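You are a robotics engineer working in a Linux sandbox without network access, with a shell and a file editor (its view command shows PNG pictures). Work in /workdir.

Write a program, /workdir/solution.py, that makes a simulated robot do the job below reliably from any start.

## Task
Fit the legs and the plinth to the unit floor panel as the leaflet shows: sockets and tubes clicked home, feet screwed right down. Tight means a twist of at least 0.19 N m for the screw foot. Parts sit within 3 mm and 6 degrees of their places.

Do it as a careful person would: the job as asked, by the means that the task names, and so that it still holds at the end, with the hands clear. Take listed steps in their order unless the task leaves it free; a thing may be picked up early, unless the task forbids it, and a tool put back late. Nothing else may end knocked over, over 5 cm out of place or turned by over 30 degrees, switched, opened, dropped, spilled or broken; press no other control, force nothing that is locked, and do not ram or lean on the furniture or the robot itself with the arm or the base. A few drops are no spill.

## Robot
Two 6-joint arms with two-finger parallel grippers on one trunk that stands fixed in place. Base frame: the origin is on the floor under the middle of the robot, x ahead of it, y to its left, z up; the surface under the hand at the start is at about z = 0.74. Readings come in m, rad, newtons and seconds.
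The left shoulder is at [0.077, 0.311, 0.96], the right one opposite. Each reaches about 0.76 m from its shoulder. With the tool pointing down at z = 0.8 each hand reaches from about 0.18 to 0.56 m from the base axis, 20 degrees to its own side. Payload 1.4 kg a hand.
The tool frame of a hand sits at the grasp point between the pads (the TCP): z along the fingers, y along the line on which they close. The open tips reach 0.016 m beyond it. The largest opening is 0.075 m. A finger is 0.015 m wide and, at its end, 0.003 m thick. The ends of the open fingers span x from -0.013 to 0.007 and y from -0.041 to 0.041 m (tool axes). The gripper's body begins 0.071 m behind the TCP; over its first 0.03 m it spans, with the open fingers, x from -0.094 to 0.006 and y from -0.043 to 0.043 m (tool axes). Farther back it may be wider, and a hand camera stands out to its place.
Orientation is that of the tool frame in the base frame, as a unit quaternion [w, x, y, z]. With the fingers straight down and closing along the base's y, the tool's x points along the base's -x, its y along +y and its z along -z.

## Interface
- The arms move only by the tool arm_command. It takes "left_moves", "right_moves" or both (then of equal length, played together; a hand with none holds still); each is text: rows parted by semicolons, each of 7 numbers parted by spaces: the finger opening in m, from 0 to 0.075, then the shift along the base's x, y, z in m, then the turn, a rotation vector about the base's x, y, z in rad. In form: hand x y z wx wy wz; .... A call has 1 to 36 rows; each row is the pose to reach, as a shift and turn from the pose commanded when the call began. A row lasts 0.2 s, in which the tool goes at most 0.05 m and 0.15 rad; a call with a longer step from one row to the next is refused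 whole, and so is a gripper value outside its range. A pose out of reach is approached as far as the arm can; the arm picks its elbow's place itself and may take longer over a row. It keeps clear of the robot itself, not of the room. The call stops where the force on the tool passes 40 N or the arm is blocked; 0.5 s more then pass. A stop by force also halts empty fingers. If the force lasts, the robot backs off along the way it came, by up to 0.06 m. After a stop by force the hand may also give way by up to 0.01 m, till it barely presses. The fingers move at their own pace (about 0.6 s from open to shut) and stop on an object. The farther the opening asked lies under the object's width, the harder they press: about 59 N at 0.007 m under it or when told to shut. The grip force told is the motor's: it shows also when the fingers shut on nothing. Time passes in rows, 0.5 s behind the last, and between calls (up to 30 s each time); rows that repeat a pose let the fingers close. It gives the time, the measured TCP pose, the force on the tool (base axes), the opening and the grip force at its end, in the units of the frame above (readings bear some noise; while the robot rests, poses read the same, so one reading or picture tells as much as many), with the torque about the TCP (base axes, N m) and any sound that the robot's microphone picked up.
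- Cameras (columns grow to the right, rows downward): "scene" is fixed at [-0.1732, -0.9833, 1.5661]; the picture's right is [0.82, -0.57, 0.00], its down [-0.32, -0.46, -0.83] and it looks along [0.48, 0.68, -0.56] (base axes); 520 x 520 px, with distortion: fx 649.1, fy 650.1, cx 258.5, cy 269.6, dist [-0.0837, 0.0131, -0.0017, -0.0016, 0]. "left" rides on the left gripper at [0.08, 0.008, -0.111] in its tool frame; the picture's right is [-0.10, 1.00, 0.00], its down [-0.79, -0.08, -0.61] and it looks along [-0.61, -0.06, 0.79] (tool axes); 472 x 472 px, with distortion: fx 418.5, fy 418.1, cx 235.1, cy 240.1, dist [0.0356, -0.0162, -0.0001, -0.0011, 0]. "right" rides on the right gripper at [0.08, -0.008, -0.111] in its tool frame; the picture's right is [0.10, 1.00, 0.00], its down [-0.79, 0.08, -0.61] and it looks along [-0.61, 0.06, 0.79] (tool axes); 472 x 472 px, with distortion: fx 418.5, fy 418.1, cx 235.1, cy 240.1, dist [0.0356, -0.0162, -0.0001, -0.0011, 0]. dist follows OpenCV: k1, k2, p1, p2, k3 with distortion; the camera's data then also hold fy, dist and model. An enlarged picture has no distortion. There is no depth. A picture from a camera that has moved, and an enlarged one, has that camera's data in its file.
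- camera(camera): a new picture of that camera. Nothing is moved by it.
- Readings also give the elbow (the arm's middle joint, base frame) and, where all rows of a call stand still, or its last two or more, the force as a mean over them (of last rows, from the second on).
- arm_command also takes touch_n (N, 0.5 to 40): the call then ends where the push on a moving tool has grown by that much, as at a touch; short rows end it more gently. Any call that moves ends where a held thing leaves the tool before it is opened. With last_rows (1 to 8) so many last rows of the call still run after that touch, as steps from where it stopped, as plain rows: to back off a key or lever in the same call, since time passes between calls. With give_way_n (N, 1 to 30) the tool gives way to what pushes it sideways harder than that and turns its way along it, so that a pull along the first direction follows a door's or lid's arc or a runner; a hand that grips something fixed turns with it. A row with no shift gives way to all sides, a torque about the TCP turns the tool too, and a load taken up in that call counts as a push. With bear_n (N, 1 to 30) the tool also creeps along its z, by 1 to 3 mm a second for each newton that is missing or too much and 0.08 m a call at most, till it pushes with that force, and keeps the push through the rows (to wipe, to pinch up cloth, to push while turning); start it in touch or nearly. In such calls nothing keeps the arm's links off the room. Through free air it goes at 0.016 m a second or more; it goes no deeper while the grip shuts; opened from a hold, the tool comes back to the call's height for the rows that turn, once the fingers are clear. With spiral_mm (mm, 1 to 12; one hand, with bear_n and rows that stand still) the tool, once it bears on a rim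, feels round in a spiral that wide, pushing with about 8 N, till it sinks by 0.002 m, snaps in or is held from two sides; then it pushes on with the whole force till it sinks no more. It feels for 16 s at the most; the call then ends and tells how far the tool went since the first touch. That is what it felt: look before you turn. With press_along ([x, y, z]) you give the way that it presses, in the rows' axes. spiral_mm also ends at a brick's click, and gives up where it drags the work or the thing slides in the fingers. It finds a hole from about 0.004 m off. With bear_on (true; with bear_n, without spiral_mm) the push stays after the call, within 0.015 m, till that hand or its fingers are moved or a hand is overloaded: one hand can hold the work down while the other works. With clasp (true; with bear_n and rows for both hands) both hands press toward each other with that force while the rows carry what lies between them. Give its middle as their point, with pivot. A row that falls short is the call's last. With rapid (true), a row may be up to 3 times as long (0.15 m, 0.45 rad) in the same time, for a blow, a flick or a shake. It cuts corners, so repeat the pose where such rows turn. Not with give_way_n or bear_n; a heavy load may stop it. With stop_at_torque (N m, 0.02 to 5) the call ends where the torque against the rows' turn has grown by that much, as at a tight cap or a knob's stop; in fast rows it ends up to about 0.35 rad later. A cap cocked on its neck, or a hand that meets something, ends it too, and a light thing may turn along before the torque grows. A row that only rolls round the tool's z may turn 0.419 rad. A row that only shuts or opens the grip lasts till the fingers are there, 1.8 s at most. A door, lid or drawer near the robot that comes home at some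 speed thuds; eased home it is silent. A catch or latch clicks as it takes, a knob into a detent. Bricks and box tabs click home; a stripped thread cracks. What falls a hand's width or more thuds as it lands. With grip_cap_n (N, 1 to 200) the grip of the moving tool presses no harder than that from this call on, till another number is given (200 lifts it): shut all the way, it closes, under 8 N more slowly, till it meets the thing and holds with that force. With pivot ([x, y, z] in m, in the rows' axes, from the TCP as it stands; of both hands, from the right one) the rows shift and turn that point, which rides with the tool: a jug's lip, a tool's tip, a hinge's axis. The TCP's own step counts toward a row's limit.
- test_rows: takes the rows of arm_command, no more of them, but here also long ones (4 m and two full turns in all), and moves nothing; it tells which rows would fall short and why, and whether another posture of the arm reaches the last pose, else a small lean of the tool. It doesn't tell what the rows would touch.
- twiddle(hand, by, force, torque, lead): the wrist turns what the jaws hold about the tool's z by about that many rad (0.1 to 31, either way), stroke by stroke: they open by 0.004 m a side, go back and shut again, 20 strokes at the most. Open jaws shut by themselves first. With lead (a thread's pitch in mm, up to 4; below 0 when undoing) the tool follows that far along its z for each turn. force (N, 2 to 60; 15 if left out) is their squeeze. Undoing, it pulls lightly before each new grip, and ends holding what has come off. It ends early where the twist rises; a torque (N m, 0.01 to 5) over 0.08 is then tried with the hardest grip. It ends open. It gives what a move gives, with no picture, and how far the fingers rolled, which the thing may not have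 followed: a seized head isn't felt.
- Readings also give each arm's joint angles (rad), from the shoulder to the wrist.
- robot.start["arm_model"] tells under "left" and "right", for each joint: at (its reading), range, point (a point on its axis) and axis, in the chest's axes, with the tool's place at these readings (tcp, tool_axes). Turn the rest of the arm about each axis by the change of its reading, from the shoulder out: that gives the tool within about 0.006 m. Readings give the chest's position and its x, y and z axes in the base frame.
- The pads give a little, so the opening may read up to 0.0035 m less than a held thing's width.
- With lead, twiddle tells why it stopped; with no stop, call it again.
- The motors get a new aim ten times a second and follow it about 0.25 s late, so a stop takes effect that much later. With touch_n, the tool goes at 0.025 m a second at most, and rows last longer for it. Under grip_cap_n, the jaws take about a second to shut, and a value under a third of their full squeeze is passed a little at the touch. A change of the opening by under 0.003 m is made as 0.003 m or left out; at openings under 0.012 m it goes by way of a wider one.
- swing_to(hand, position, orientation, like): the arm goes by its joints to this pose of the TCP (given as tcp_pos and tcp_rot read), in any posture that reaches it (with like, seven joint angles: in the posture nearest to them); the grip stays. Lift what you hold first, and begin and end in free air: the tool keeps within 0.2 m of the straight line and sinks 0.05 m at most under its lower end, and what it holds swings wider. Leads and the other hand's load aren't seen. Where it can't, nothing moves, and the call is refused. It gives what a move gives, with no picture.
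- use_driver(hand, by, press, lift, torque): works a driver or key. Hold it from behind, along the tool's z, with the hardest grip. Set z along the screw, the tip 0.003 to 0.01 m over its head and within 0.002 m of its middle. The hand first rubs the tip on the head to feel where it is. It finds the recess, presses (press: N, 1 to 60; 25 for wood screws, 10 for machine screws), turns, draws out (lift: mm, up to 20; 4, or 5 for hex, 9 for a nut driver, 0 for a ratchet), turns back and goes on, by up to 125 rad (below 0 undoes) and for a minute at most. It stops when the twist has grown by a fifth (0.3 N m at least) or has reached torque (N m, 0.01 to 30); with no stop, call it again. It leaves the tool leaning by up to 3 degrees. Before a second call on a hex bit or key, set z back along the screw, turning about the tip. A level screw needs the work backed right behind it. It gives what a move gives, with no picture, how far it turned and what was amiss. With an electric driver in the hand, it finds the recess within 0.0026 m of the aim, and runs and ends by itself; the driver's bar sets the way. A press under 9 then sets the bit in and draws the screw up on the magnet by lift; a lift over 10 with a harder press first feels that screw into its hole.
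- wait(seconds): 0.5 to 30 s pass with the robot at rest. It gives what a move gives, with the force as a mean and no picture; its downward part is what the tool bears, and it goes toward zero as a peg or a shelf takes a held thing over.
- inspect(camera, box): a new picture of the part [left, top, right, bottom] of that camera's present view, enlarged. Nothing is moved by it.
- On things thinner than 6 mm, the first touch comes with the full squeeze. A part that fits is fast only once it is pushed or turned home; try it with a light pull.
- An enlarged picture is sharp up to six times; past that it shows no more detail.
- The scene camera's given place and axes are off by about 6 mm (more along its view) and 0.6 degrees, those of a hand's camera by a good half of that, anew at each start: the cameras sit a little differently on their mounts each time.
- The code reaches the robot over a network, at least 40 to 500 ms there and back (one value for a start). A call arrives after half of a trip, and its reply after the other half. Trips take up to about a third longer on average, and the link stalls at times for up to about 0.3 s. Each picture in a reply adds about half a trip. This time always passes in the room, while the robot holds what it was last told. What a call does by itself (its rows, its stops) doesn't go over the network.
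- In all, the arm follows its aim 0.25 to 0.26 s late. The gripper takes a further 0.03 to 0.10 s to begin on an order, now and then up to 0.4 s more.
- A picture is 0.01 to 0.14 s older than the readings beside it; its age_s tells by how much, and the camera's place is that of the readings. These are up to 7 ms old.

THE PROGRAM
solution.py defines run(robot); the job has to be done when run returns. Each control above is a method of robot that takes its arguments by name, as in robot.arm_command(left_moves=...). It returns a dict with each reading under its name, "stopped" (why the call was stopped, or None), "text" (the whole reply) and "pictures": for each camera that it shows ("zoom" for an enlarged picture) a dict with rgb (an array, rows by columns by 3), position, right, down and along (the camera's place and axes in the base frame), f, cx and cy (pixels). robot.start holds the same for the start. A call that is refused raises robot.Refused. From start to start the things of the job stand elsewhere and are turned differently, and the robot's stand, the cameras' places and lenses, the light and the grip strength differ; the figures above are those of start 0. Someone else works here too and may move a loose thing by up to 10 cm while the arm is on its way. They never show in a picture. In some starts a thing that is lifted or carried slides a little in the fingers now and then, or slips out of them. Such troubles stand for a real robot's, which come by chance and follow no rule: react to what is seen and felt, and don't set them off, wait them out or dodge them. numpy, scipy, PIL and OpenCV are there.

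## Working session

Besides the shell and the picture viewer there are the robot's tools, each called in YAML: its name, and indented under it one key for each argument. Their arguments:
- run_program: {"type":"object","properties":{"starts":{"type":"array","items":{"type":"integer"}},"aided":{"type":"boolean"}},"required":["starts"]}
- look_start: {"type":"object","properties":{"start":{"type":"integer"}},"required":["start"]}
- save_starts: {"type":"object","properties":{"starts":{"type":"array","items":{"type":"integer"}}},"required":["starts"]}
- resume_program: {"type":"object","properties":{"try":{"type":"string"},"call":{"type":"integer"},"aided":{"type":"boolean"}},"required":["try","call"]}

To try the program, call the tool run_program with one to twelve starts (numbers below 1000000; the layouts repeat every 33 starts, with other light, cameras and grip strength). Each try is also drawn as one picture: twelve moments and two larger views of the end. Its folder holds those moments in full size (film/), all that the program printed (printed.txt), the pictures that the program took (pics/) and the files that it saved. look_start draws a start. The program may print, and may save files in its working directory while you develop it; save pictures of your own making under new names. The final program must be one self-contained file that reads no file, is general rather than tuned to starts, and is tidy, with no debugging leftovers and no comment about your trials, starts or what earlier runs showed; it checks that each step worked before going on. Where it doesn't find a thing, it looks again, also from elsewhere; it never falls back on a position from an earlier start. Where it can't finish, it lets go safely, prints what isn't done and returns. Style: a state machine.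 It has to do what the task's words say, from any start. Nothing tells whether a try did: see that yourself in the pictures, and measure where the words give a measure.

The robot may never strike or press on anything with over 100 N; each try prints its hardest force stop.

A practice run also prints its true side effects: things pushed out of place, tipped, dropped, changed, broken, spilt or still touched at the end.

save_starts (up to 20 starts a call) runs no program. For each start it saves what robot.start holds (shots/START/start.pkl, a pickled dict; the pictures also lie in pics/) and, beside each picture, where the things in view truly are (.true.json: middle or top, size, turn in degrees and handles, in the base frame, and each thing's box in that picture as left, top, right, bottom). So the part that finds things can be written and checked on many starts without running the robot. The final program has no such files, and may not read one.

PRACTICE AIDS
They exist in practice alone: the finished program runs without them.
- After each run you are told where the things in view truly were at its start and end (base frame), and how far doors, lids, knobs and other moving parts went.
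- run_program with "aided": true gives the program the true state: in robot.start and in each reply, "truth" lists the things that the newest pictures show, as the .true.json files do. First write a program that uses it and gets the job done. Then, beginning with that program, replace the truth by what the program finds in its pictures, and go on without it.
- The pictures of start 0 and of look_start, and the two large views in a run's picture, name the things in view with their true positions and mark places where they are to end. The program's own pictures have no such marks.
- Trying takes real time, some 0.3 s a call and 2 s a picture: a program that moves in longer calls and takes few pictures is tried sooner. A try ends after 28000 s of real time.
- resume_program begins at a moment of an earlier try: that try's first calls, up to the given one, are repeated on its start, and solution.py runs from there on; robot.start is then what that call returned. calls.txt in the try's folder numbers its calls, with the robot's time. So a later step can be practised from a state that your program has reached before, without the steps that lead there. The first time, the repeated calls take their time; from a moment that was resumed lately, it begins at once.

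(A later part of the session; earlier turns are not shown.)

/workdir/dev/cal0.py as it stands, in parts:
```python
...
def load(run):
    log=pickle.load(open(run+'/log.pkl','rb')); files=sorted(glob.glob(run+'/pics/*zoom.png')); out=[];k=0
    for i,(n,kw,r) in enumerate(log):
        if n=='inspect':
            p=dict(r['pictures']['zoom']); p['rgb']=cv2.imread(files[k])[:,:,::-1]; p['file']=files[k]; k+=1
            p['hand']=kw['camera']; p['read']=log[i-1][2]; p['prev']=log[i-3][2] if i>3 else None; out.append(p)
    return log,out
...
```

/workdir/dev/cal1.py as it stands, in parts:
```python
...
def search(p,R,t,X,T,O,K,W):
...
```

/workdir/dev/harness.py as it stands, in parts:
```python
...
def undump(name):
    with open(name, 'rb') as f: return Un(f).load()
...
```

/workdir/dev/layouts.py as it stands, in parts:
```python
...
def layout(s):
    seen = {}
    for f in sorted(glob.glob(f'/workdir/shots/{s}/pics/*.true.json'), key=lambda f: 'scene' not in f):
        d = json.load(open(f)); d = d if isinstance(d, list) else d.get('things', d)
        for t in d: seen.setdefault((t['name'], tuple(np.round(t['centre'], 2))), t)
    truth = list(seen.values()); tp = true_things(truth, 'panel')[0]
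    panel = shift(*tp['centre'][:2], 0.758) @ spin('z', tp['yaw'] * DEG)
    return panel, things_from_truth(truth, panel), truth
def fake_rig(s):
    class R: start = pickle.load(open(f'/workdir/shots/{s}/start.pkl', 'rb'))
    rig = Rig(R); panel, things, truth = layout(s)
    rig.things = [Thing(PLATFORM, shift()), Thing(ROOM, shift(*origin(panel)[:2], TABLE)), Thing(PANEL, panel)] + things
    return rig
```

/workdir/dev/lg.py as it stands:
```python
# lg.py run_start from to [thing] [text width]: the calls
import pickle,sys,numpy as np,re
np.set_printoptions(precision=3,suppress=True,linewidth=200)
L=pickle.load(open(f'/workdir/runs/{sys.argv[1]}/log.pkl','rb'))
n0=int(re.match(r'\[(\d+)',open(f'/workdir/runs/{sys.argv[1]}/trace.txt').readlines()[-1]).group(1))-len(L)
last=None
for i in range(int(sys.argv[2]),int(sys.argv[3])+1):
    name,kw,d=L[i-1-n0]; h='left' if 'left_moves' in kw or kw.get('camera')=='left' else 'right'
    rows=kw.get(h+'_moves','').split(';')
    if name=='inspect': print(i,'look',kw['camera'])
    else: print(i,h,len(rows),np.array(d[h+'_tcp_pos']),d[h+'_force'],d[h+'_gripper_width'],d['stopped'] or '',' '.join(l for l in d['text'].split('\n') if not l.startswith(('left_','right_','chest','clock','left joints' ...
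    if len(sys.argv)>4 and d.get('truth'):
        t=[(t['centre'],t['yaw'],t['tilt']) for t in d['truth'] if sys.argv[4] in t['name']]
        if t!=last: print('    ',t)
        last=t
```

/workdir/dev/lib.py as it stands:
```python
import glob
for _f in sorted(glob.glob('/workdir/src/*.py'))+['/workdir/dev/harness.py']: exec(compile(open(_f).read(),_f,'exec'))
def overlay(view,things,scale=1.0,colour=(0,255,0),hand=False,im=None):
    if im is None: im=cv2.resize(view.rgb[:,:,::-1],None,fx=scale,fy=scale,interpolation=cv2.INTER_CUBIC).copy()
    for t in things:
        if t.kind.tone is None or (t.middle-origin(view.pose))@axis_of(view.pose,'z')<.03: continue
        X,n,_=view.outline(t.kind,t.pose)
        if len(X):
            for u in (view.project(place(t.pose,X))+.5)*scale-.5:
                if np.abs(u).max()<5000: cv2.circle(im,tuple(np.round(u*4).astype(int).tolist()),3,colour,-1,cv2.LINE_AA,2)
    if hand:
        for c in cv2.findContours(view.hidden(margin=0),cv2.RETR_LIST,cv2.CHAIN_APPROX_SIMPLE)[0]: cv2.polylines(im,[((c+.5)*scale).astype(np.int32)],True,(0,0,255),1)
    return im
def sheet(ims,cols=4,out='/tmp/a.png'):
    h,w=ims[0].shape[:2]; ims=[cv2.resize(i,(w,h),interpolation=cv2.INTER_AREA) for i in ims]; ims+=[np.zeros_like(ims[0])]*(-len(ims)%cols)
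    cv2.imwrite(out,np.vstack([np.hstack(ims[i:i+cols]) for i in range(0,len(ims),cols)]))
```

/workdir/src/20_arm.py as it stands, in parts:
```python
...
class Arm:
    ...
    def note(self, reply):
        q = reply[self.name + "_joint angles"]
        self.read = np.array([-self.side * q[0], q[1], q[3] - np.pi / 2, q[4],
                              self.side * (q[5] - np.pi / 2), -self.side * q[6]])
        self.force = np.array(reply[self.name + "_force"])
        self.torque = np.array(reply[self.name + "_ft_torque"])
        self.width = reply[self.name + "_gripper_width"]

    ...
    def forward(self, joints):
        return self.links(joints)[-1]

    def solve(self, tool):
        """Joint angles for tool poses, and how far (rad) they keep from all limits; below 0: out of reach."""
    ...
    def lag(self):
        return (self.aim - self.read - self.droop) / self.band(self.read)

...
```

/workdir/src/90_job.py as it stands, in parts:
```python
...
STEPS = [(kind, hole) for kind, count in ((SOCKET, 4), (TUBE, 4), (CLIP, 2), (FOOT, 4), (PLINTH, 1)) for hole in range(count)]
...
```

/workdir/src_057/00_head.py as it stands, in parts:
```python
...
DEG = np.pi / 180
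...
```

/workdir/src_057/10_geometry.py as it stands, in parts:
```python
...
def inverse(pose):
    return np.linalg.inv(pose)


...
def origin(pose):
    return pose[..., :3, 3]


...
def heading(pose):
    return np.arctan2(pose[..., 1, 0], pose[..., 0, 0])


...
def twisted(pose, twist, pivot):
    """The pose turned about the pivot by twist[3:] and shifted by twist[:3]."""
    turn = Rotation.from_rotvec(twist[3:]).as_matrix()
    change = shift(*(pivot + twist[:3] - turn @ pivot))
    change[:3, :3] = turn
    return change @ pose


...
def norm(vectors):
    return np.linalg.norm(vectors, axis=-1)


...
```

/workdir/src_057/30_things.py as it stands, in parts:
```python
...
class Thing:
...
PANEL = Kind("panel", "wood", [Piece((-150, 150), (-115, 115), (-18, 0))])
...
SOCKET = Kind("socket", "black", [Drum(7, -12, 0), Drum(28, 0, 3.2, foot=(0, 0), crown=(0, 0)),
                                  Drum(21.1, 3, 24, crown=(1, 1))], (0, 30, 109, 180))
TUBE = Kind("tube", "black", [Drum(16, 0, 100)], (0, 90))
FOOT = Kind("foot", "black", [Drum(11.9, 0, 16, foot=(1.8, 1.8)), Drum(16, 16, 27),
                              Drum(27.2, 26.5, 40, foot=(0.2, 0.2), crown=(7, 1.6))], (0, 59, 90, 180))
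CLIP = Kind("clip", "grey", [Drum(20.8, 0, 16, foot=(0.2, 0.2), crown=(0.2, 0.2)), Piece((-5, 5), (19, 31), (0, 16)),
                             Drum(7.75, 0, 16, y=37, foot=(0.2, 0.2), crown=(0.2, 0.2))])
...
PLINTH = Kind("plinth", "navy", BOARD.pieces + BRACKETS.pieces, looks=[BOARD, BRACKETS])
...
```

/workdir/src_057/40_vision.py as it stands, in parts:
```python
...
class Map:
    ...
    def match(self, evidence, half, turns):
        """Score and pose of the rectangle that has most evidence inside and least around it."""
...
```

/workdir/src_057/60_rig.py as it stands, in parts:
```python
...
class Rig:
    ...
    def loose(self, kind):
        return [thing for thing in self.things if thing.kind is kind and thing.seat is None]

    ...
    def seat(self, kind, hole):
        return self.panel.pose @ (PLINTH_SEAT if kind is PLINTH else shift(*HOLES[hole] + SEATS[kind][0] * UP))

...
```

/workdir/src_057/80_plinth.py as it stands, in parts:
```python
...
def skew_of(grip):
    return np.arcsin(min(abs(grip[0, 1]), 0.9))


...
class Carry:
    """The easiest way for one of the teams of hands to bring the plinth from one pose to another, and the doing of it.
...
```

View /tmp/a.png

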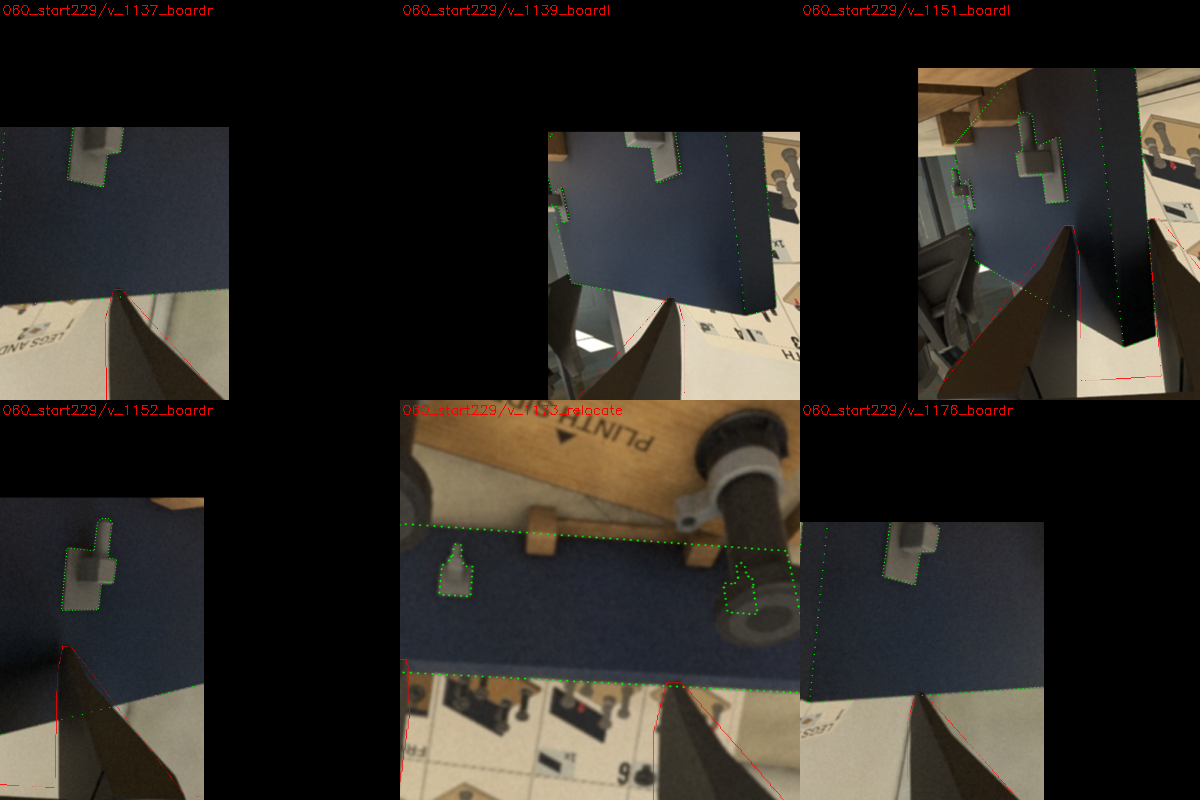

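```bash
cd /workdir; python3 dev/bite.py 060_start229 1176 1194 | cut -c1-220;  python3 dev/bite.py 060_start229 1139 1158 | tail -12 | cut -c1-220; python3 dev/lg.py 060_start229 1134 1178 holder | grep -v "^1" | head
```

```text
1177 | r w64.8/0 skew52 near14,-22,117 far-37,17,118 gf0.1 | l w50.0/50 skew28 near34,-10,132 far11,34,134 gf0.1 | sep 314 | [0.708, -0.067, 0.805] | 0
1179 | r w64.8/65 skew52 near35,-2,76 far-17,38,76 gf0.0 | l w50.0/0 skew28 near34,-10,133 far11,34,134 gf0.1 | sep 298 | [0.708, -0.067, 0.805] | 0
1180 | r w64.8/65 skew52 near31,-2,78 far-20,38,79 gf0.1 | l w50.0/0 skew28 near35,-11,133 far12,34,134 gf0.2 | sep 300 | [0.708, -0.067, 0.805] | 0
1181 | r w64.8/65 skew52 near31,-2,77 far-20,38,78 gf0.1 | l w50.0/0 skew28 near35,-11,133 far12,34,134 gf0.0 | sep 300 | [0.708, -0.067, 0.805] | 0
1182 | r w64.8/65 skew52 near28,6,89 far-23,45,92 gf0.0 | l w50.0/0 skew28 near35,-11,133 far12,34,134 gf0.1 | sep 302 | [0.708, -0.067, 0.805] | 0
1183 | r w64.8/0 skew53 near28,6,89 far-24,46,92 gf0.2 | l w50.0/50 skew28 near53,-2,89 far30,43,90 gf0.0 | sep 280 | [0.708, -0.067, 0.805] | 0
1184 | r w64.8/0 skew53 near28,6,89 far-24,46,92 gf0.1 | l w50.0/50 skew28 near49,3,93 far25,47,94 gf0.2 | sep 285 | [0.708, -0.067, 0.805] | 0
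1185 | r w64.8/0 skew53 near28,6,89 far-24,46,92 gf0.1 | l w50.0/50 skew28 near52,-3,94 far29,42,94 gf0.1 | sep 281 | [0.708, -0.067, 0.805] | 0
1186 | r w64.8/0 skew53 near28,6,89 far-24,46,92 gf0.1 | l w50.0/50 skew28 near55,2,100 far31,46,101 gf0.0 | sep 279 | [0.708, -0.067, 0.805] | 0
1187 | r w43.1/43 skew54 near17,8,92 far-18,33,94 gf0.5 | l w27.9/0 skew26 near49,8,102 far36,33,102 gf9.4 | sep 282 | [0.713, -0.068, 0.805] | 0
1188 | r w42.9/43 skew54 near23,5,93 far-12,30,96 gf1.4 | l w27.7/0 skew25 near50,8,103 far39,33,103 gf9.5 | sep 275 | [0.713, -0.069, 0.805] | 1
1189 | r w41.4/35 skew53 near23,7,93 far-11,32,95 gf8.3 | l w27.9/0 skew26 near52,5,104 far39,31,105 gf8.8 | sep 273 | [0.713, -0.069, 0.805] | 1
1191 | r w37.4/35 skew54 near21,2,101 far-9,24,102 gf11.1 | l w27.7/0 skew24 near50,3,107 far39,29,108 gf9.5 | sep 274 | [0.716, -0.065, 0.854] | 4
1192 | r w35.0/35 skew58 near3,-10,114 far-27,9,116 gf0.1 | l w24.5/0 skew16 near55,11,123 far49,35,123 gf0.4 | sep 286 | [0.7, -0.076, 0.84] | 7
1193 | r w35.0/34 skew13 near30,54,199 far22,88,200 gf0.1 | l w0.0/0 skew45 near109,-8,232 far109,-8,232 gf12.3 | sep 213 | [0.686, -0.055, 0.78] | 74
1194 | r w29.1/29 skew14 near31,54,218 far24,83,219 gf0.0 | l w0.0/0 skew47 near100,-17,284 far100,-17,284 gf12.2 | sep 230 | [0.686, -0.055, 0.78] | 74
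1145 | r w69.9/0 skew56 near37,4,89 far-21,44,90 gf0.2 | l w56.4/56 skew39 near57,-0,88 far21,44,88 gf0.1 | sep 274 | [0.738, -0.044, 0.805] | 0
1146 | r w69.9/0 skew56 near37,4,89 far-21,44,90 gf0.2 | l w56.4/56 skew39 near58,-5,83 far23,39,82 gf0.0 | sep 273 | [0.738, -0.044, 0.805] | 0
1147 | r w69.9/0 skew56 near37,4,89 far-21,44,90 gf0.0 | l w56.4/56 skew39 near55,-0,85 far20,43,85 gf0.0 | sep 276 | [0.738, -0.044, 0.805] | 0
1148 | r w49.2/48 skew56 near30,7,84 far-10,35,84 gf0.1 | l w34.4/34 skew38 near47,5,85 far26,32,85 gf1.9 | sep 275 | [0.74, -0.047, 0.805] | 1
1149 | r w49.6/48 skew55 near36,7,84 far-5,35,84 gf1.2 | l w34.6/34 skew37 near51,3,85 far30,30,85 gf2.2 | sep 266 | [0.739, -0.047, 0.805] | 0
1150 | r w39.1/38 skew59 near22,4,96 far-12,24,98 gf5.6 | l w31.2/28 skew32 near51,8,71 far35,34,71 gf8.5 | sep 275 | [0.702, -0.047, 0.811] | 5
1153 | r w43.1/42 skew62 near27,7,103 far-11,27,102 gf5.7 | l w29.3/0 skew28 near47,6,71 far33,32,72 gf8.0 | sep 276 | [0.702, -0.055, 0.811] | 4
1154 | r w46.2/45 skew62 near27,4,96 far-14,26,95 gf2.1 | l w29.5/0 skew28 near49,5,76 far35,31,77 gf9.8 | sep 274 | [0.706, -0.065, 0.807] | 1
1155 | r w45.8/45 skew63 near24,5,98 far-17,26,96 gf1.2 | l w29.1/0 skew28 near47,6,78 far33,31,79 gf7.4 | sep 278 | [0.707, -0.066, 0.806] | 1
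1156 | r w61.7/62 skew64 near34,-1,99 far-21,26,97 gf0.0 | l w45.0/45 skew27 near50,-3,74 far30,37,74 gf0.1 | sep 276 | [0.708, -0.067, 0.805] | 0
1157 | r w61.7/62 skew64 near18,-17,146 far-38,10,145 gf0.0 | l w45.0/0 skew27 near50,-3,74 far30,37,74 gf0.0 | sep 300 | [0.708, -0.067, 0.805] | 0
1158 | r w61.7/0 skew64 near18,-17,146 far-38,9,145 gf0.2 | l w45.0/45 skew26 near27,-19,81 far7,22,80 gf0.1 | sep 320 | [0.708, -0.067, 0.805] | 0
     []
```

```bash
cd /workdir; n=$(grep -n "CARRY" runs/060_start217/trace.txt | head -1 | cut -d: -f1); tail -n +$n runs/060_start217/trace.txt | grep -v "  leg \|slid?" | head -60 | cut -c1-170
```

```text
[955 2006s] CARRY right x0.14 h0.100 t72 m40>30 blind0.3 | left x-0.15 h0.086 t68 m25>25 blind0.2 cost 7.5 z0.81 final
[958 2016s]   board right [ -2.   0.  -2. -10.  19. -13.] 119 0.7600
[960 2022s]   board left [-3. -4. -0. -6. 13. -8.] 147 0.6200
[963 2029s]   shut [(0.0341, 0.0344, array([ 1., -0.,  1., -1.,  4.,  1.])), (0.0264, 0.026, array([ 1.,  1., -0., -4.,  3.,  4.]))]
[964 2031s]   clasped [(0.0341, array([1., 0., 2., 0., 2., 2.])), (0.0264, array([ 1.,  1.,  0., -4.,  4.,  5.]))]
[966 2032s]   TRUE short navy plinth [1.  0.9 1.5] yaw 9 tilt 0 panel [0.54, -0.048] -95.0000
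[968 2038s]   carried [0.0324, 0.0254] [ -2.  -3.  -0. -14.   2.   9.]
[969 2040s]   carried [0.031, 0.0254] [ -2.  -5.  -2. -37.   5.  10.]
[970 2042s]   carried [0.03, 0.0252] [ -5. -11.  -7. -89.  16.  26.]
[971 2042s]   board left [ -3.  -5.  -2. -12.  13.  -3.] 182 0.7500
[972 2042s]   board right [ -2.   0.  -2. -11.  24. -12.] 172 0.7400
[973 2045s]   carried [0.0281, 0.0252] [ -3.  -3.  -1. -11.  -0.   3.]
[974 2045s]   board left [-2. -2.  1. -5.  1. -1.] 158 0.6700
[975 2045s]   board right [ 0.  3.  0. -5. 16. -7.] 175 0.8100
[976 2048s]   settle [ -2.1  -3.6  -3.  -36.2   0.6   0.3] [0.0278, 0.025]
[977 2050s]   settle [  2.1   2.7   5.6  34.1 -13.8 -12.2] [0.0274, 0.0254]
[978 2052s]   settle [ -5.7  -1.5 -11.6 -67.1  27.9  14.1] [0.0274, 0.0247]
[980 2054s]   board left [-2. -3. -2.  2. -1. -2.] 148 0.6100
[981 2054s]   board right [ 1.  3. -3.  3. 10. -8.] 173 0.7800
[981 2054s]   eyes [ 0.1  0.7 -2.3 -0.7 -1.5] [1.7 0.6 1.3 0.7 1. ] pins off [[4.9, 14.6, 28.8], [-1.7, 15.5, 17.5]]
[982 2054s]   TRUE short navy plinth [ 3.4 15.4 37. ] yaw 0 tilt 3 panel [0.54, -0.048] -95.0000
[983 2057s]   settle [  1.5   1.9   3.2  32.2 -10.8   5.8] [0.0269, 0.0245]
[984 2058s]   settle [ -2.4  -2.3   2.5 -19.1   7.3  14.3] [0.0274, 0.024]
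[985 2060s]   settle [ -4.2  -1.3  -3.5 -30.8   1.7  19.6] [0.0274, 0.0235]
[987 2062s]   board left [ -2.  -4.   1. -17.  -7.   7.] 133 0.6800
[988 2062s]   board right [  1.   1.  -2. -13.  14.   5.] 132 0.7800
[988 2062s]   eyes [ 0.2 -4.3 -1.4 -3.3 -0.2] [1.7 0.6 0.7 0.7 1.2] pins off [[11.6, 2.4, -4.8], [4.8, 7.7, 6.9]]
[989 2062s]   TRUE short navy plinth [ 6.4  3.6 16. ] yaw 2 tilt 3 panel [0.54, -0.048] -95.0000
[990 2065s]   settle [-11.8   8.5   6.8  44.6 -31.   68.2] [0.0283, 0.0202]
[991 2068s]   settle [ -9.6   4.8  -3.7 -28.4 -22.5  83.8] [0.0288, 0.0182]
[992 2070s]   settle [-14.5  -2.6   5.1 -62.8   0.6 149.9] [0.0288, 0.0161]
[994 2075s]   settle [ -3.2  -6.6   2.1 -41.  -41.5 144.9] [0.0317, 0.0161]
[995 2077s]   settle [ -5.4  -2.5   2.  -31.5 -21.  164.8] [0.0288, 0.0161]
[996 2079s]   settle [ -7.4  -0.8  -0.2 -47.2  -2.9 171.8] [0.0288, 0.0161]
[998 2086s]   peck 1 [0. 0.] [[6.5, -28.8, 16.0], [-4.6, 13.6, 3.7]] [False False] 6.3000
[1000 2091s] SETBACK hang_plinth a part slipped out of the right hand 
[1002 2097s]   settle [-18.4  -9.4  -5.4 -70.4  43.7 237.4] [0.0, 0.0161]
[1003 2099s]   settle [-11.5   5.6  10.6  42.5 -25.2 207.7] [0.0, 0.0168]
[1004 2101s]   settle [ -14.3   -4.3   -6.3 -137.2   21.2  200.7] [0.0, 0.0166]
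[1006 2108s]   settle [ -7.2  -4.5  10.3 -43.4 -24.7 205.6] [0.0, 0.0168]
[1007 2110s]   settle [ -4.7  -6.8   9.  -74.2 -19.8 227.3] [0.0, 0.0168]
[1008 2112s]   settle [ -2.1  -6.5   9.3 -84.1 -22.8 258.2] [0.0, 0.0168]
[1014 2126s]   ! arm_command None | left hand out of reach, approached as far as the arm can: row 1 (row 1: the arm can't take that pose from this posture; short by 0.011
[1022 2151s]   find_panel 3 [-19.1   0.2   0.    0.    0.   71.4] [np.float64(0.93), np.float64(0.85)]
[1064 2222s]   former []
[1064 2222s] survey 20 0 missing []
[1067 2228s]   clip 0 67.5000 23.0000 5.0000 31.0000
[1071 2240s]   clip 0 63.8000 25.0000 11.0000 35.0000
[1075 2253s]   clip 0 69.0000 29.0000 14.0000 5.0000
[1078 2260s]   clip 1 -9.2000 33.0000 33.0000 8.0000
[1079 2260s]   TRUE plinth clip [0.1 0.1 0. ] yaw -13 tilt 0 panel [0.519, -0.05] -91.0000
[1081 2266s]   relocate plinth [ 9.  2.  0.  1. -6. -7.] 43 0.2400
[1081 2266s] SETBACK check_clips the plinth is not where it was 
[1089 2286s]   find_panel 3 [-2.7  0.1  0.   0.   0.  -4.7] [np.float64(0.94), np.float64(0.87)]
[1129 2356s]   former [('plinth', np.float64(0.11))]
[1129 2356s] survey 19 1 missing []
[1129 2356s] SETBACK choose no plinth is in sight 
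[1137 2378s]   find_panel 3 [-0.4 -0.9  0.   0.   0.  -0.2] [np.float64(0.95), np.float64(0.9)]
[1179 2456s]   former []
[1179 2456s] survey 20 1 missing []
```

```bash
cd /workdir; cat > /tmp/t1.py <<'E'
exec(open('/workdir/dev/lib.py').read()); exec(open('/workdir/dev/layouts.py').read())
def full_rig(s):
    rig = fake_rig(s); rig.panel = [t for t in rig.things if t.kind is PANEL][0]
    rig.things = [t for t in rig.things if t.kind not in (SOCKET, TUBE, CLIP, FOOT)]
    for kind, hole in STEPS[:-1]:
        t = Thing(kind, rig.seat(kind, hole)); t.seat, t.home = (kind, hole), True; rig.things.append(t)
    return rig
if __name__ == '__main__':
  for s in range(33):
    try: rig = full_rig(s)
    except Exception as e: print(s, 'ERR', e); continue
    if not rig.loose(PLINTH): print(s, 'no plinth'); continue
    p = rig.loose(PLINTH)[0]; c = Carry(rig, p.pose, rig.seat(PLINTH, 0), True)
    h = [t for t in layout(s)[2] if 'holder' in t['name'] and 'plinth' in t['name']]
    rel = inverse(rig.seat(PLINTH, 0)) @ p.pose
    print(s, 'panel', origin(rig.panel.pose)[:2].round(3), round(heading(rig.panel.pose)/DEG), 'plinth', origin(p.pose).round(3), round(heading(p.pose)/DEG), 'rel', origin(rel)[:2].round(3), 'holder', [(t['centre'][:2]) for t in h][:1], [(round(skew_of(g[0])/DEG), round(skew_of(g[-1])/DEG)) for _, g, _ in c.holds.values() if g is not None])
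E
time python3 /tmp/t1.py; grep -n "PANEL =\|PLINTH_SEAT\|^PLINTH\|^HOLES\|^BRACKETS" src/30_things.py
```

```text
0 panel [ 0.501 -0.015] -88 plinth [ 0.701 -0.009  0.745] -85 rel [0.001 0.106] holder [] [(30, 30), (15, 15)]
1 panel [ 0.5   -0.102] -92 plinth [ 0.677 -0.009  0.745] -81 rel [-0.099  0.079] holder [] [(35, 25), (10, 10)]
2 panel [0.495 0.05 ] -90 plinth [0.691 0.115 0.745] -89 rel [-0.065  0.102] holder [] [(25, 25), (25, 25)]
3 panel [ 0.424 -0.099] -93 plinth [ 0.651 -0.041  0.745] -69 rel [-0.07   0.129] holder [] [(40, 25), (5, 5)]
4 panel [0.505 0.037] -90 plinth [0.663 0.025 0.745] -90 rel [0.012 0.064] holder [] [(15, 15), (20, 20)]
5 panel [ 0.403 -0.154] -90 plinth [ 0.583 -0.165  0.745] -86 rel [0.011 0.086] holder [] [(20, 20), (5, 5)]
6 panel [0.456 0.017] -90 plinth [0.662 0.012 0.745] -97 rel [0.005 0.112] holder [] [(10, 10), (25, 25)]
7 panel [0.445 0.   ] -90 plinth [ 0.64  -0.009  0.745] -95 rel [0.009 0.101] holder [] [(10, 10), (20, 20)]
8 panel [ 0.505 -0.099] -89 plinth [ 0.662 -0.1    0.745] -90 rel [0.004 0.063] holder [] [(25, 25), (15, 15)]
9 panel [ 0.458 -0.145] -89 plinth [ 0.634 -0.132  0.745] -99 rel [-0.01   0.082] holder [] [(15, 15), (25, 25)]
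10 panel [ 0.414 -0.04 ] -92 plinth [ 0.653 -0.02   0.745] -106 rel [-0.029  0.144] holder [] [(10, 10), (30, 30)]
11 panel [ 0.407 -0.161] -91 plinth [ 0.645 -0.17   0.745] -90 rel [0.005 0.144] holder [] [(25, 25), (15, 15)]
12 panel [ 0.463 -0.045] -6 plinth [ 0.671 -0.074  0.745] -89 rel [ 0.21  -0.102] holder [] [(45, 40)]
13 panel [ 0.445 -0.1  ] -90 plinth [ 0.647 -0.098  0.745] -80 rel [-0.002  0.108] holder [] [(30, 30), (10, 10)]
14 panel [0.445 0.2  ] -90 plinth [0.644 0.139 0.745] -96 rel [0.061 0.105] holder [] [(5, 5), (30, 30)]
15 panel [ 0.495 -0.1  ] -90 plinth [ 0.757 -0.09   0.74 ] -86 rel [-0.01   0.168] holder [] [(50, 25), (40, 30)]
16 panel [ 0.445 -0.05 ] -90 plinth [ 0.635 -0.085  0.745] -106 rel [0.035 0.096] holder [] [(10, 10), (30, 30)]
17 panel [ 0.454 -0.067] -88 plinth [ 0.618 -0.135  0.745] -90 rel [0.074 0.067] holder [] [(20, 20), (10, 10)]
18 panel [ 0.404 -0.15 ] -90 plinth [ 0.586 -0.127  0.745] -81 rel [-0.023  0.088] holder [] [(25, 25), (5, 5)]
19 panel [ 0.545 -0.05 ] -90 plinth [ 0.71  -0.035  0.745] -85 rel [-0.015  0.071] holder [] [(40, 25), (20, 20)]
20 panel [0.414 0.118] -92 plinth [0.617 0.07  0.745] -94 rel [0.041 0.11 ] holder [] [(10, 10), (20, 20)]
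21 panel [ 0.425 -0.006] -87 plinth [0.657 0.005 0.745] -78 rel [0.001 0.138] holder [] [(30, 30), (10, 10)]
22 panel [ 0.429 -0.043] -92 plinth [ 0.661 -0.029  0.745] -82 rel [-0.022  0.137] holder [] [(30, 30), (10, 10)]
23 panel [ 0.468 -0.149] -87 plinth [ 0.649 -0.144  0.745] -88 rel [0.005 0.087] holder [] [(25, 25), (10, 10)]
24 panel [0.395 0.05 ] -90 plinth [0.651 0.123 0.74 ] -90 rel [-0.073  0.162] holder [] [(15, 15), (25, 25)]
25 panel [ 0.445 -0.1  ] -90 plinth [ 0.633 -0.15   0.745] -73 rel [0.05  0.094] holder [] [(45, 30), (5, 5)]
26 panel [0.434 0.057] -90 plinth [0.629 0.159 0.745] -107 rel [-0.102  0.101] holder [] [(5, 5), (45, 30)]
27 panel [0.455 0.058] -2 plinth [0.659 0.064 0.745] -90 rel [ 0.204 -0.081] holder [] []
28 panel [ 0.424 -0.107] -96 plinth [ 0.627 -0.083  0.745] -102 rel [-0.045  0.105] holder [] [(10, 10), (25, 25)]
29 panel [ 0.49 -0.05] -97 plinth [ 0.68  -0.009  0.745] -96 rel [-0.064  0.089] holder [] [(15, 15), (30, 30)]
30 panel [ 0.397 -0.162] -93 plinth [ 0.572 -0.119  0.745] -83 rel [-0.052  0.078] holder [] [(20, 20), (5, 5)]
31 panel [ 0.549 -0.106] -90 plinth [ 0.737 -0.044  0.745] -84 rel [-0.062  0.094] holder [] [(50, 30), (25, 25)]
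32 panel [0.475 0.053] -86 plinth [ 0.695 -0.012  0.745] -98 rel [0.08  0.121] holder [] [(10, 10), (35, 35)]
62:HOLES = np.array([(-0.105, 0.048, 0), (0.105, 0.048, 0), (-0.105, -0.075, 0), (0.105, -0.075, 0)])
64:PANEL = Kind("panel", "wood", [Piece((-150, 150), (-115, 115), (-18, 0))])
73:BRACKETS = Kind("brackets", "pale", [piece for x in (-105, 105) for piece in (
77:PLINTH = Kind("plinth", "navy", BOARD.pieces + BRACKETS.pieces, looks=[BOARD, BRACKETS])
81:PLINTH_SEAT = shift(y=0.0945)
real	0m54.931s
user	1m29.268s
sys	0m1.442s
```

```bash
cd /workdir; cat dev/harness.py | head -90; cat > /tmp/t2.py <<'E'
exec(open('/workdir/dev/lib.py').read())
run,a,b=sys.argv[1],int(sys.argv[2]),int(sys.argv[3])
cks=[f for f in sorted(glob.glob(f'/workdir/runs/{run}/ck_*.pkl')) if int(f.split('ck_')[1][:4])<=a]
job,n=undump(cks[-1])[:2]; rig=job.rig; L=pickle.load(open(f'/workdir/runs/{run}/log.pkl','rb'))
print(cks[-1], n, [(arm.stiction.round(2), (arm.droop/DEG).round(2)) for arm in rig.arms])
for i in range(n+1,b+1):
    name,kw,d=L[i-1]
    if name!='arm_command': continue
    out=[]
    for arm in rig.arms:
        before=arm.read
        if arm.name+'_moves' in kw:
            rows=kw[arm.name+'_moves'].split(';'); tw=np.array(rows[-1].split()[1:],float); T=arm.forward(arm.aim)
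            off=arm.offset; arm.aim=arm.solve(twisted(T,tw,origin(T)))[0]
        arm.note(d)
        if d['stopped']: arm.aim=arm.read
        out.append(f"{arm.name[0]} dq{((arm.read-before)/DEG).round(1)} lag{arm.lag.round(1)}")
    if i>=a: print(i,len(rows),*out)
E
python3 /tmp/t2.py 060_start217 965 990
```

```text
# ================================================================ DEV HARNESS
import pickle, time, os, sys, traceback
np.set_printoptions(precision=4, suppress=True, linewidth=170)
class Spy:
    def __init__(s, robot):
        s.r = robot; s.start = robot.start; s.Refused = robot.Refused; s.log = []; s.truth = robot.start.get('truth'); s.clock = robot.start.get('clock', 0); s.n0 = 0; s.pics = 0
    def __getattr__(s, name):
        if name.startswith('__'): raise AttributeError(name)
        def call(**kw):
            r = getattr(s.r, name)(**kw)
            d = {k: v for k, v in r.items() if k != 'pictures'}
            s.log.append((name, kw, d)); s.clock = r.get('clock', s.clock); s.reply = r
            if r.get('truth'): s.truth = r['truth']
            if r.get('stopped') or 'out of reach' in r['text'] or 'heard' in r['text']:
                say('  !', name, r.get('stopped'), '|', ' '.join(l for l in r['text'].split('\n') if not l.startswith(('left_', 'right_', 'chest', 'clock', 'left joints', 'right joints')))[:300])
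            return r
        return call
    @property
    def n(s): return s.n0 + len(s.log)
SPY = None
def say(*a):
    if SPY is None: return print(*a)
    line = f'[{SPY.n} {SPY.clock:.0f}s] ' + ' '.join(f'{x:.4f}' if isinstance(x, (float, np.floating)) else str(x) for x in a)
    with open('trace.txt', 'a') as f: f.write(line + '\n')
class Pk(pickle.Pickler):
    def persistent_id(s, o):
        if isinstance(o, Spy): return ('spy',)
        if isinstance(o, np.ndarray) and o.dtype == np.uint8 and o.size > 1e5:
            import hashlib; h = hashlib.md5(o.tobytes()).hexdigest(); f = f'/workdir/cache/{h}.png'
            if not os.path.exists(f): cv2.imwrite(f, o)
            return ('im', f)
        if isinstance(o, type) and o.__name__ in globals() and globals()[o.__name__] is o: return ('g', o.__name__)
        if isinstance(o, Kind):
            for k, v in globals().items():
                if v is o: return ('g', k)
class Un(pickle.Unpickler):
    def persistent_load(s, p): return SPY if p[0] == 'spy' else cv2.imread(p[1], -1) if p[0] == 'im' else globals().get(p[1], Drum)
def dump(o, name):
    with open(name, 'wb') as f: Pk(f).dump(o)
def undump(name):
    with open(name, 'rb') as f: return Un(f).load()
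def dev_run(robot, body):
    global SPY
    SPY = Spy(robot); t = time.process_time()
    try: body(SPY)
    except Exception: say(traceback.format_exc()); print(traceback.format_exc()[-600:])
    finally:
        pickle.dump(SPY.log, open('log.pkl', 'wb')); say('cpu', time.process_time() - t)
def true_things(truth, name): return [t for t in truth if name in t['name']]
HOLDER_ = HOLDER
def things_from_truth(truth, panel):
    tp = true_things(truth, 'panel')[0]
    M = panel @ inverse(shift(*tp['centre'][:2], 0.758) @ spin('z', tp['yaw'] * DEG)); out = []
    for t in truth:
        kind = {'leg socket': SOCKET, 'leg tube': TUBE, 'screw foot': FOOT, 'plinth clip': CLIP, 'short navy plinth': PLINTH, 'leg parts holder': HOLDER_}.get(t['name'])
        if kind is None: continue
        T = M @ shift(*t['centre']) @ spin('z', t['yaw'] * DEG) @ spin('y', t['tilt'] * DEG) @ shift(*-kind.middle)
        out.append(Thing(kind, T))
    return out

KEEP = False
def keep(name, view, things):
    if SPY is not None and KEEP: dump((view, things), f'v_{SPY.n:04d}_{name}.pkl')
def verdict(rig, arm, part):
    if not SPY.truth: return
    rig.look(arm); tp = true_things(SPY.truth, 'panel')
    if tp: SPY.tp = tp[0]
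    tp = getattr(SPY, 'tp', None)
    if tp is None: return
    P = shift(*tp['centre'][:2], 0.758) @ spin('z', tp['yaw'] * DEG); want = place(inverse(rig.panel.pose), part.middle[None])[0]
    c = [(norm(place(inverse(P), np.array([t['centre']]))[0] - want), t) for t in SPY.truth if part.kind.name in t['name']]
    if c:
        t = min(c, key=lambda a: a[0])[1]; say('  TRUE', t['name'], ((place(inverse(P), np.array([t['centre']]))[0] - want) * 1e3).round(1), 'yaw', round(t['yaw'] - tp['yaw']), 'tilt', t['tilt'], 'panel', tp['centre'][:2], tp['yaw'])
def truly(carry, label):
    if not SPY.truth: return
    seen = []
    for arm in carry.rig.arms:
        carry.rig.look(arm); seen += SPY.truth
    tp = (true_things(seen, 'panel') or [SPY.tp])[0]; P = inverse(shift(*tp['centre'][:2], 0.758) @ spin('z', tp['yaw'] * DEG))
    at = lambda t: place(P, np.array([t['centre']]))[0] * 1e3
    out = {('clip', int(at(t)[0] > 0)) if 'clip' in t['name'] else ('a', 0): t for t in true_things(seen, 'plinth') if 'stand' not in t['name']}
    say('  TRULY', label, *[f"| clip{k[1]} z{at(t)[2]-32:.0f} yaw {t['yaw']-tp['yaw']:.0f} tilt {t['tilt']}" if k[0] == 'clip' else f"{(at(t)-(0,95.3,60)).round(1)} tilt {t['tilt']}" for k, t in sorted(out.items(), key=lambda a: a[0])])
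def describe(c):
    sk = lambda g: f"{np.degrees(np.arcsin(abs(g[0,1]))):.0f}"
    return ' | '.join(f"{a.name} x{g[0][0,3]:.2f} h{g[0][2,3]:.3f} t{lean_of(g[0]@spin('x',np.pi))/DEG:.0f} m{sk(g[0])}>{sk(g[-1])} blind{blindness(a,g[-1]):.1f}" for a, (_, g, _) in c.holds.items()) + f' cost {c.cost:.1f} z{c.way[0,2,3]:.2f} {"final" if c.final else "rest"}'
def job_body(robot):
    if CK:
        mine = os.path.basename(os.getcwd()).split('_')[1]
        job, robot.n0 = undump('/workdir/runs/' + [c for c in CK.split() if mine + '/' in c][0])
/workdir/runs/060_start217/ck_0944_choose.pkl 944 [(array([1.38, 1.01, 0.84, 0.93, 1.02, 1.16]), array([ 0.02, -0.72,  0.99, -0.72, -0.03,  0.39])), (array([1.11, 0.96, 0.92, 1.  , 1.1 , 1.11]), array([ 0.1 , -0.24, -0.79,  0.79, -0.  , -0.2 ]))]
965 4 r dq[ 0.   0.2 -0.4  0.3  0.  -0.1] lag[ 5.7  0.5 -1.  -0.3  4.9  1.1] l dq[ 0.  -0.1  0.  -0.2 -0.2  0. ] lag[-6.4 -1.4  1.2 -3.8 -5.3 -1.3]
967 15 r dq[ 0.  -3.9 -6.8 11.4  0.2 -0.8] lag[ 5.8 -1.9  0.  -1.4  5.3  1.5] l dq[ 0.  -4.4 -4.8  9.6 -0.3  0. ] lag[-6.3 -1.9 -2.  -0.9 -4.9 -1.3]
968 5 r dq[-1.1 -9.9 18.6 -9.   1.3  0. ] lag[ 3.7 -1.7  1.  -2.6  4.9  2.1] l dq[-0.4 -2.1  3.1  0.7 -2.3  2.1] lag[-6.4 -1.7  0.1 -1.4 -4.5 -0.1]
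969 4 r dq[-0.6 -6.8 12.3 -5.  -0.1 -0.8] lag[ 3.  -1.5  0.5 -2.5  5.4  2. ] l dq[-0.3 -0.2  1.5  0.7 -2.3  1.6] lag[-6.3 -0.1 -0.6 -1.5 -3.8  0.2]
970 4 r dq[-0.8 -5.6 10.1 -4.1  0.4 -1.2] lag[ 2.  -1.3 -0.1 -1.7  4.8  2.2] l dq[-0.6 -0.8  3.6  0.  -1.3  1.3] lag[-4.8 -0.3 -2.2 -0.5 -3.3  0.9]
973 6 r dq[ -1.6  -3.9  14.5 -19.1   3.    7.8] lag[ 1.4 -1.4 -0.2 -2.7  3.7  2.6] l dq[ -1.    3.1 -14.4  18.1   1.2   9.6] lag[-4.3  1.2 -5.6  1.9 -0.9  1.1]
976 7 r dq[ 0.1  3.5  1.5 -6.9  0.6  0.9] lag[ 2.9  0.9 -0.4 -2.2  3.1  2.4] l dq[ 0.1  2.   1.9 -2.4  0.3  1.4] lag[-3.3  0.3  0.8 -2.7 -0.9  0.5]
977 3 r dq[-0.4  1.2 -0.4 -2.6  1.1  2.6] lag[ 0.9  0.9 -2.1 -2.4  2.5  2.1] l dq[ -0.3   3.4 -11.7   8.3   1.4   1.5] lag[-3.3  0.   1.6 -1.8 -1.1  0.1]
978 3 r dq[ 0.6  0.1 -1.5  4.  -0.1 -2.6] lag[ 2.1  0.7 -2.3  0.3 -0.  -0.1] l dq[ 0.7 -3.2 12.9 -8.1 -1.  -1.9] lag[-1.3 -2.2  0.4 -3.5 -3.  -1.9]
979 4 r dq[-1.5  0.6  1.3 -6.8  1.4  4.3] lag[ 1.2  0.9  0.3 -2.5  1.4  2.4] l dq[ -1.4   1.5 -11.4   8.3   2.3   2.8] lag[-3.   2.3 -8.1  3.1 -1.   0.1]
983 6 r dq[ 0.2 -0.5  2.9 -1.7 -1.  -0.3] lag[ 2.5 -1.5  0.4 -0.3  0.   0. ] l dq[ 0.5  3.9 -4.6  2.4 -1.8  1. ] lag[-1.   0.7 -2.4 -1.3 -2.8 -0.6]
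984 3 r dq[ 0.4 -1.8 -0.1  3.8 -0.8 -2.3] lag[ 2.6 -1.3 -1.5 -1.  -0.1  0.4] l dq[ 0.2  0.5  0.9 -0.3 -1.3 -0.4] lag[-2.2  0.9 -3.3 -0.1 -3.2 -1. ]
985 4 r dq[ 0.2  0.8  1.6 -4.4 -0.3  1.6] lag[ 2.3  1.  -0.3 -2.  -0.1  2.4] l dq[-0.1 -0.3  1.3  0.9  0.7  2.3] lag[-3.5  1.  -4.8  0.5 -1.3  0.1]
986 3 r dq[-0.4  0.8 -0.1 -3.1 -0.1  2.4] lag[ 0.1  0.9 -1.5 -2.5 -0.4  2.8] l dq[-0.3  0.1 -0.3  2.2  0.   0.9] lag[-3.5  0.6 -4.7  1.2 -0.8  1.4]
990 5 r dq[  0.    2.5   6.  -20.4  -0.3  11.4] lag[ 3.   0.9 -0.3 -2.4 -2.3  3.1] l dq[-0.8 -4.2 -1.3 11.9  3.5  9.8] lag[-4.9 -0.4 -3.8  1.5 -1.5  0.8]
```

```bash
cd /workdir; grep -n "def effort" -A22 src/55_grips.py; cat > /tmp/t3.py <<'E'
import glob,re,pickle,numpy as np,os
for r in sorted(glob.glob('/workdir/runs/0[4-6]*_start*')):
    if not os.path.exists(r+'/trace.txt') or not os.path.exists(r+'/log.pkl'): continue
    T=open(r+'/trace.txt').read().splitlines()
    idx=[i for i,l in enumerate(T) if 'CARRY' in l and 'final' in l and '|' in l]
    if not idx or not any('peck' in l for l in T[idx[0]:]): continue
    L=pickle.load(open(r+'/log.pkl','rb')); n0=int(re.match(r'\[(\d+)',T[-1]).group(1))-len(L)
    errs,el,pecks=[],[],0
    for l in T[idx[0]:]:
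        if 'stood' in l or 'SETBACK' in l: break
        pecks+='peck' in l
        if ' settle ' in l:
            e=np.array(re.search(r'settle \[(.*?)\]',l).group(1).split(),float); n=int(re.match(r'\[(\d+)',l).group(1)); d=L[n-1-n0][2]
            errs.append(np.linalg.norm(e[:3])+0.1*np.linalg.norm(e[[3,5]])); el.append([d[h+'_joint angles'][3]-np.pi/2 for h in('right','left')])
    print(r[14:], 'L%d'%(int(r.split('start')[1])%33), re.findall(r'm\d+>\d+',T[idx[0]]), 'elbow',np.median(el,0).round(2),np.min(el,0).round(2),'err',np.median(errs).round(1),np.max(errs).round(1),'pecks',pecks,l[l.index(']')+1:][:40])
E
python3 /tmp/t3.py | tail -60
```

```text
67:def effort(arm, tools, rise, things, openings, fussy=1.0, spare=1.0):
68-    """How awkward it is to work at the tool poses and to come and go; infinite where there is too little to spare."""
69-    costs = np.full(tools.shape[:-2], np.inf)
70-    able = (arm.solve(tools)[1] > 0.03 * spare) & (tools[..., 2, 2] < 0)
71-    tools, openings = tools[able], np.broadcast_to(openings, able.shape)[able]
72-    joints, room = arm.solve(np.array([tools, *way_out(tools, rise)]))
73-    room, balls = room.min(0), balls_of(arm, joints, openings)
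74-    below = room_around(*balls, [thing for thing in things if thing.kind.tone == "wood"]).min(0)
75-    beside = np.minimum(room_around(*balls, [thing for thing in things if thing.kind.tone != "wood"], 0),
76-                        body_room(arm, joints, openings)).min(0)
77-    stretch = np.maximum(-0.72 - joints[0, :, 2], 0)
78-    cost = (fussy * (lean_of(tools @ spin("x", np.pi)) ** 2 + 3 * tools[:, 2, 1] ** 2) + 5 * (fussy - 1) * stretch ** 2
79-            + 0.1 * norm(joints[0, :, 4:]) ** 2 + 0.03 / np.maximum(room, 0.01)
80-            + 2 * np.maximum(1 - below / 0.008, 0) ** 2 + 2 * np.maximum(1 - beside / 0.011, 0) ** 2)
81-    for failed in arm.failures:
82-        cost += 3 * np.exp(-(norm(origin(tools - failed)) / 0.04) ** 2 - 2 * np.sum((tools - failed)[:, :3, :3] ** 2, (1, 2)))
83-    costs[able] = np.where((room > 0.03 * spare) & (np.minimum(below, beside) > 0.004 * spare - 0.003), cost, np.inf)
84-    return costs
85-
86-
87-class Station:
88-    """A pose at which a part is taken or left, with the effort of each grip (arms by turns by styles).
89-
044_start59 L26 ['m5>5', 'm45>25'] elbow [0.03 0.08] [-0.02 -0.03] err 2.9 3.9 pecks 1  cpu 110.8218
045_start36 L3 ['m10>10', 'm10>10'] elbow [-0.15 -0.54] [-0.28 -0.58] err 3.4 5.2 pecks 1  SETBACK nudge_plinth the plinth is not 
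046_start69 L3 ['m45>25', 'm5>5'] elbow [ 0.39 -0.31] [ 0.31 -0.38] err 2.4 5.5 pecks 1  cpu 161.0393
046_start70 L4 ['m20>20', 'm20>20'] elbow [-0.19 -0.61] [-0.3  -0.65] err 3.3 4.3 pecks 1  SETBACK check_plinth the plinth is not 
046_start74 L8 ['m25>25', 'm20>20'] elbow [-0.2  -0.35] [-0.28 -0.42] err 3.0 9.0 pecks 1  cpu 121.4499
numpy/_core/fromnumeric.py:3860: RuntimeWarning: Mean of empty slice.
  return _methods._mean(a, axis=axis, dtype=dtype,
numpy/_core/_methods.py:144: RuntimeWarning: invalid value encountered in scalar divide
  ret = ret.dtype.type(ret / rcount)
Traceback (most recent call last):
  File "/tmp/t3.py", line 15, in <module>
    print(r[14:], 'L%d'%(int(r.split('start')[1])%33), re.findall(r'm\d+>\d+',T[idx[0]]), 'elbow',np.median(el,0).round(2),np.min(el,0).round(2),'err',np.median(errs).round(1),np.max(errs).round(1),'pecks',pecks,l[l.index(']')+1:][:40])
                                                                                                                           ~~~~~~^^^^^^
ValueError: zero-size array to reduction operation minimum which has no identity
```

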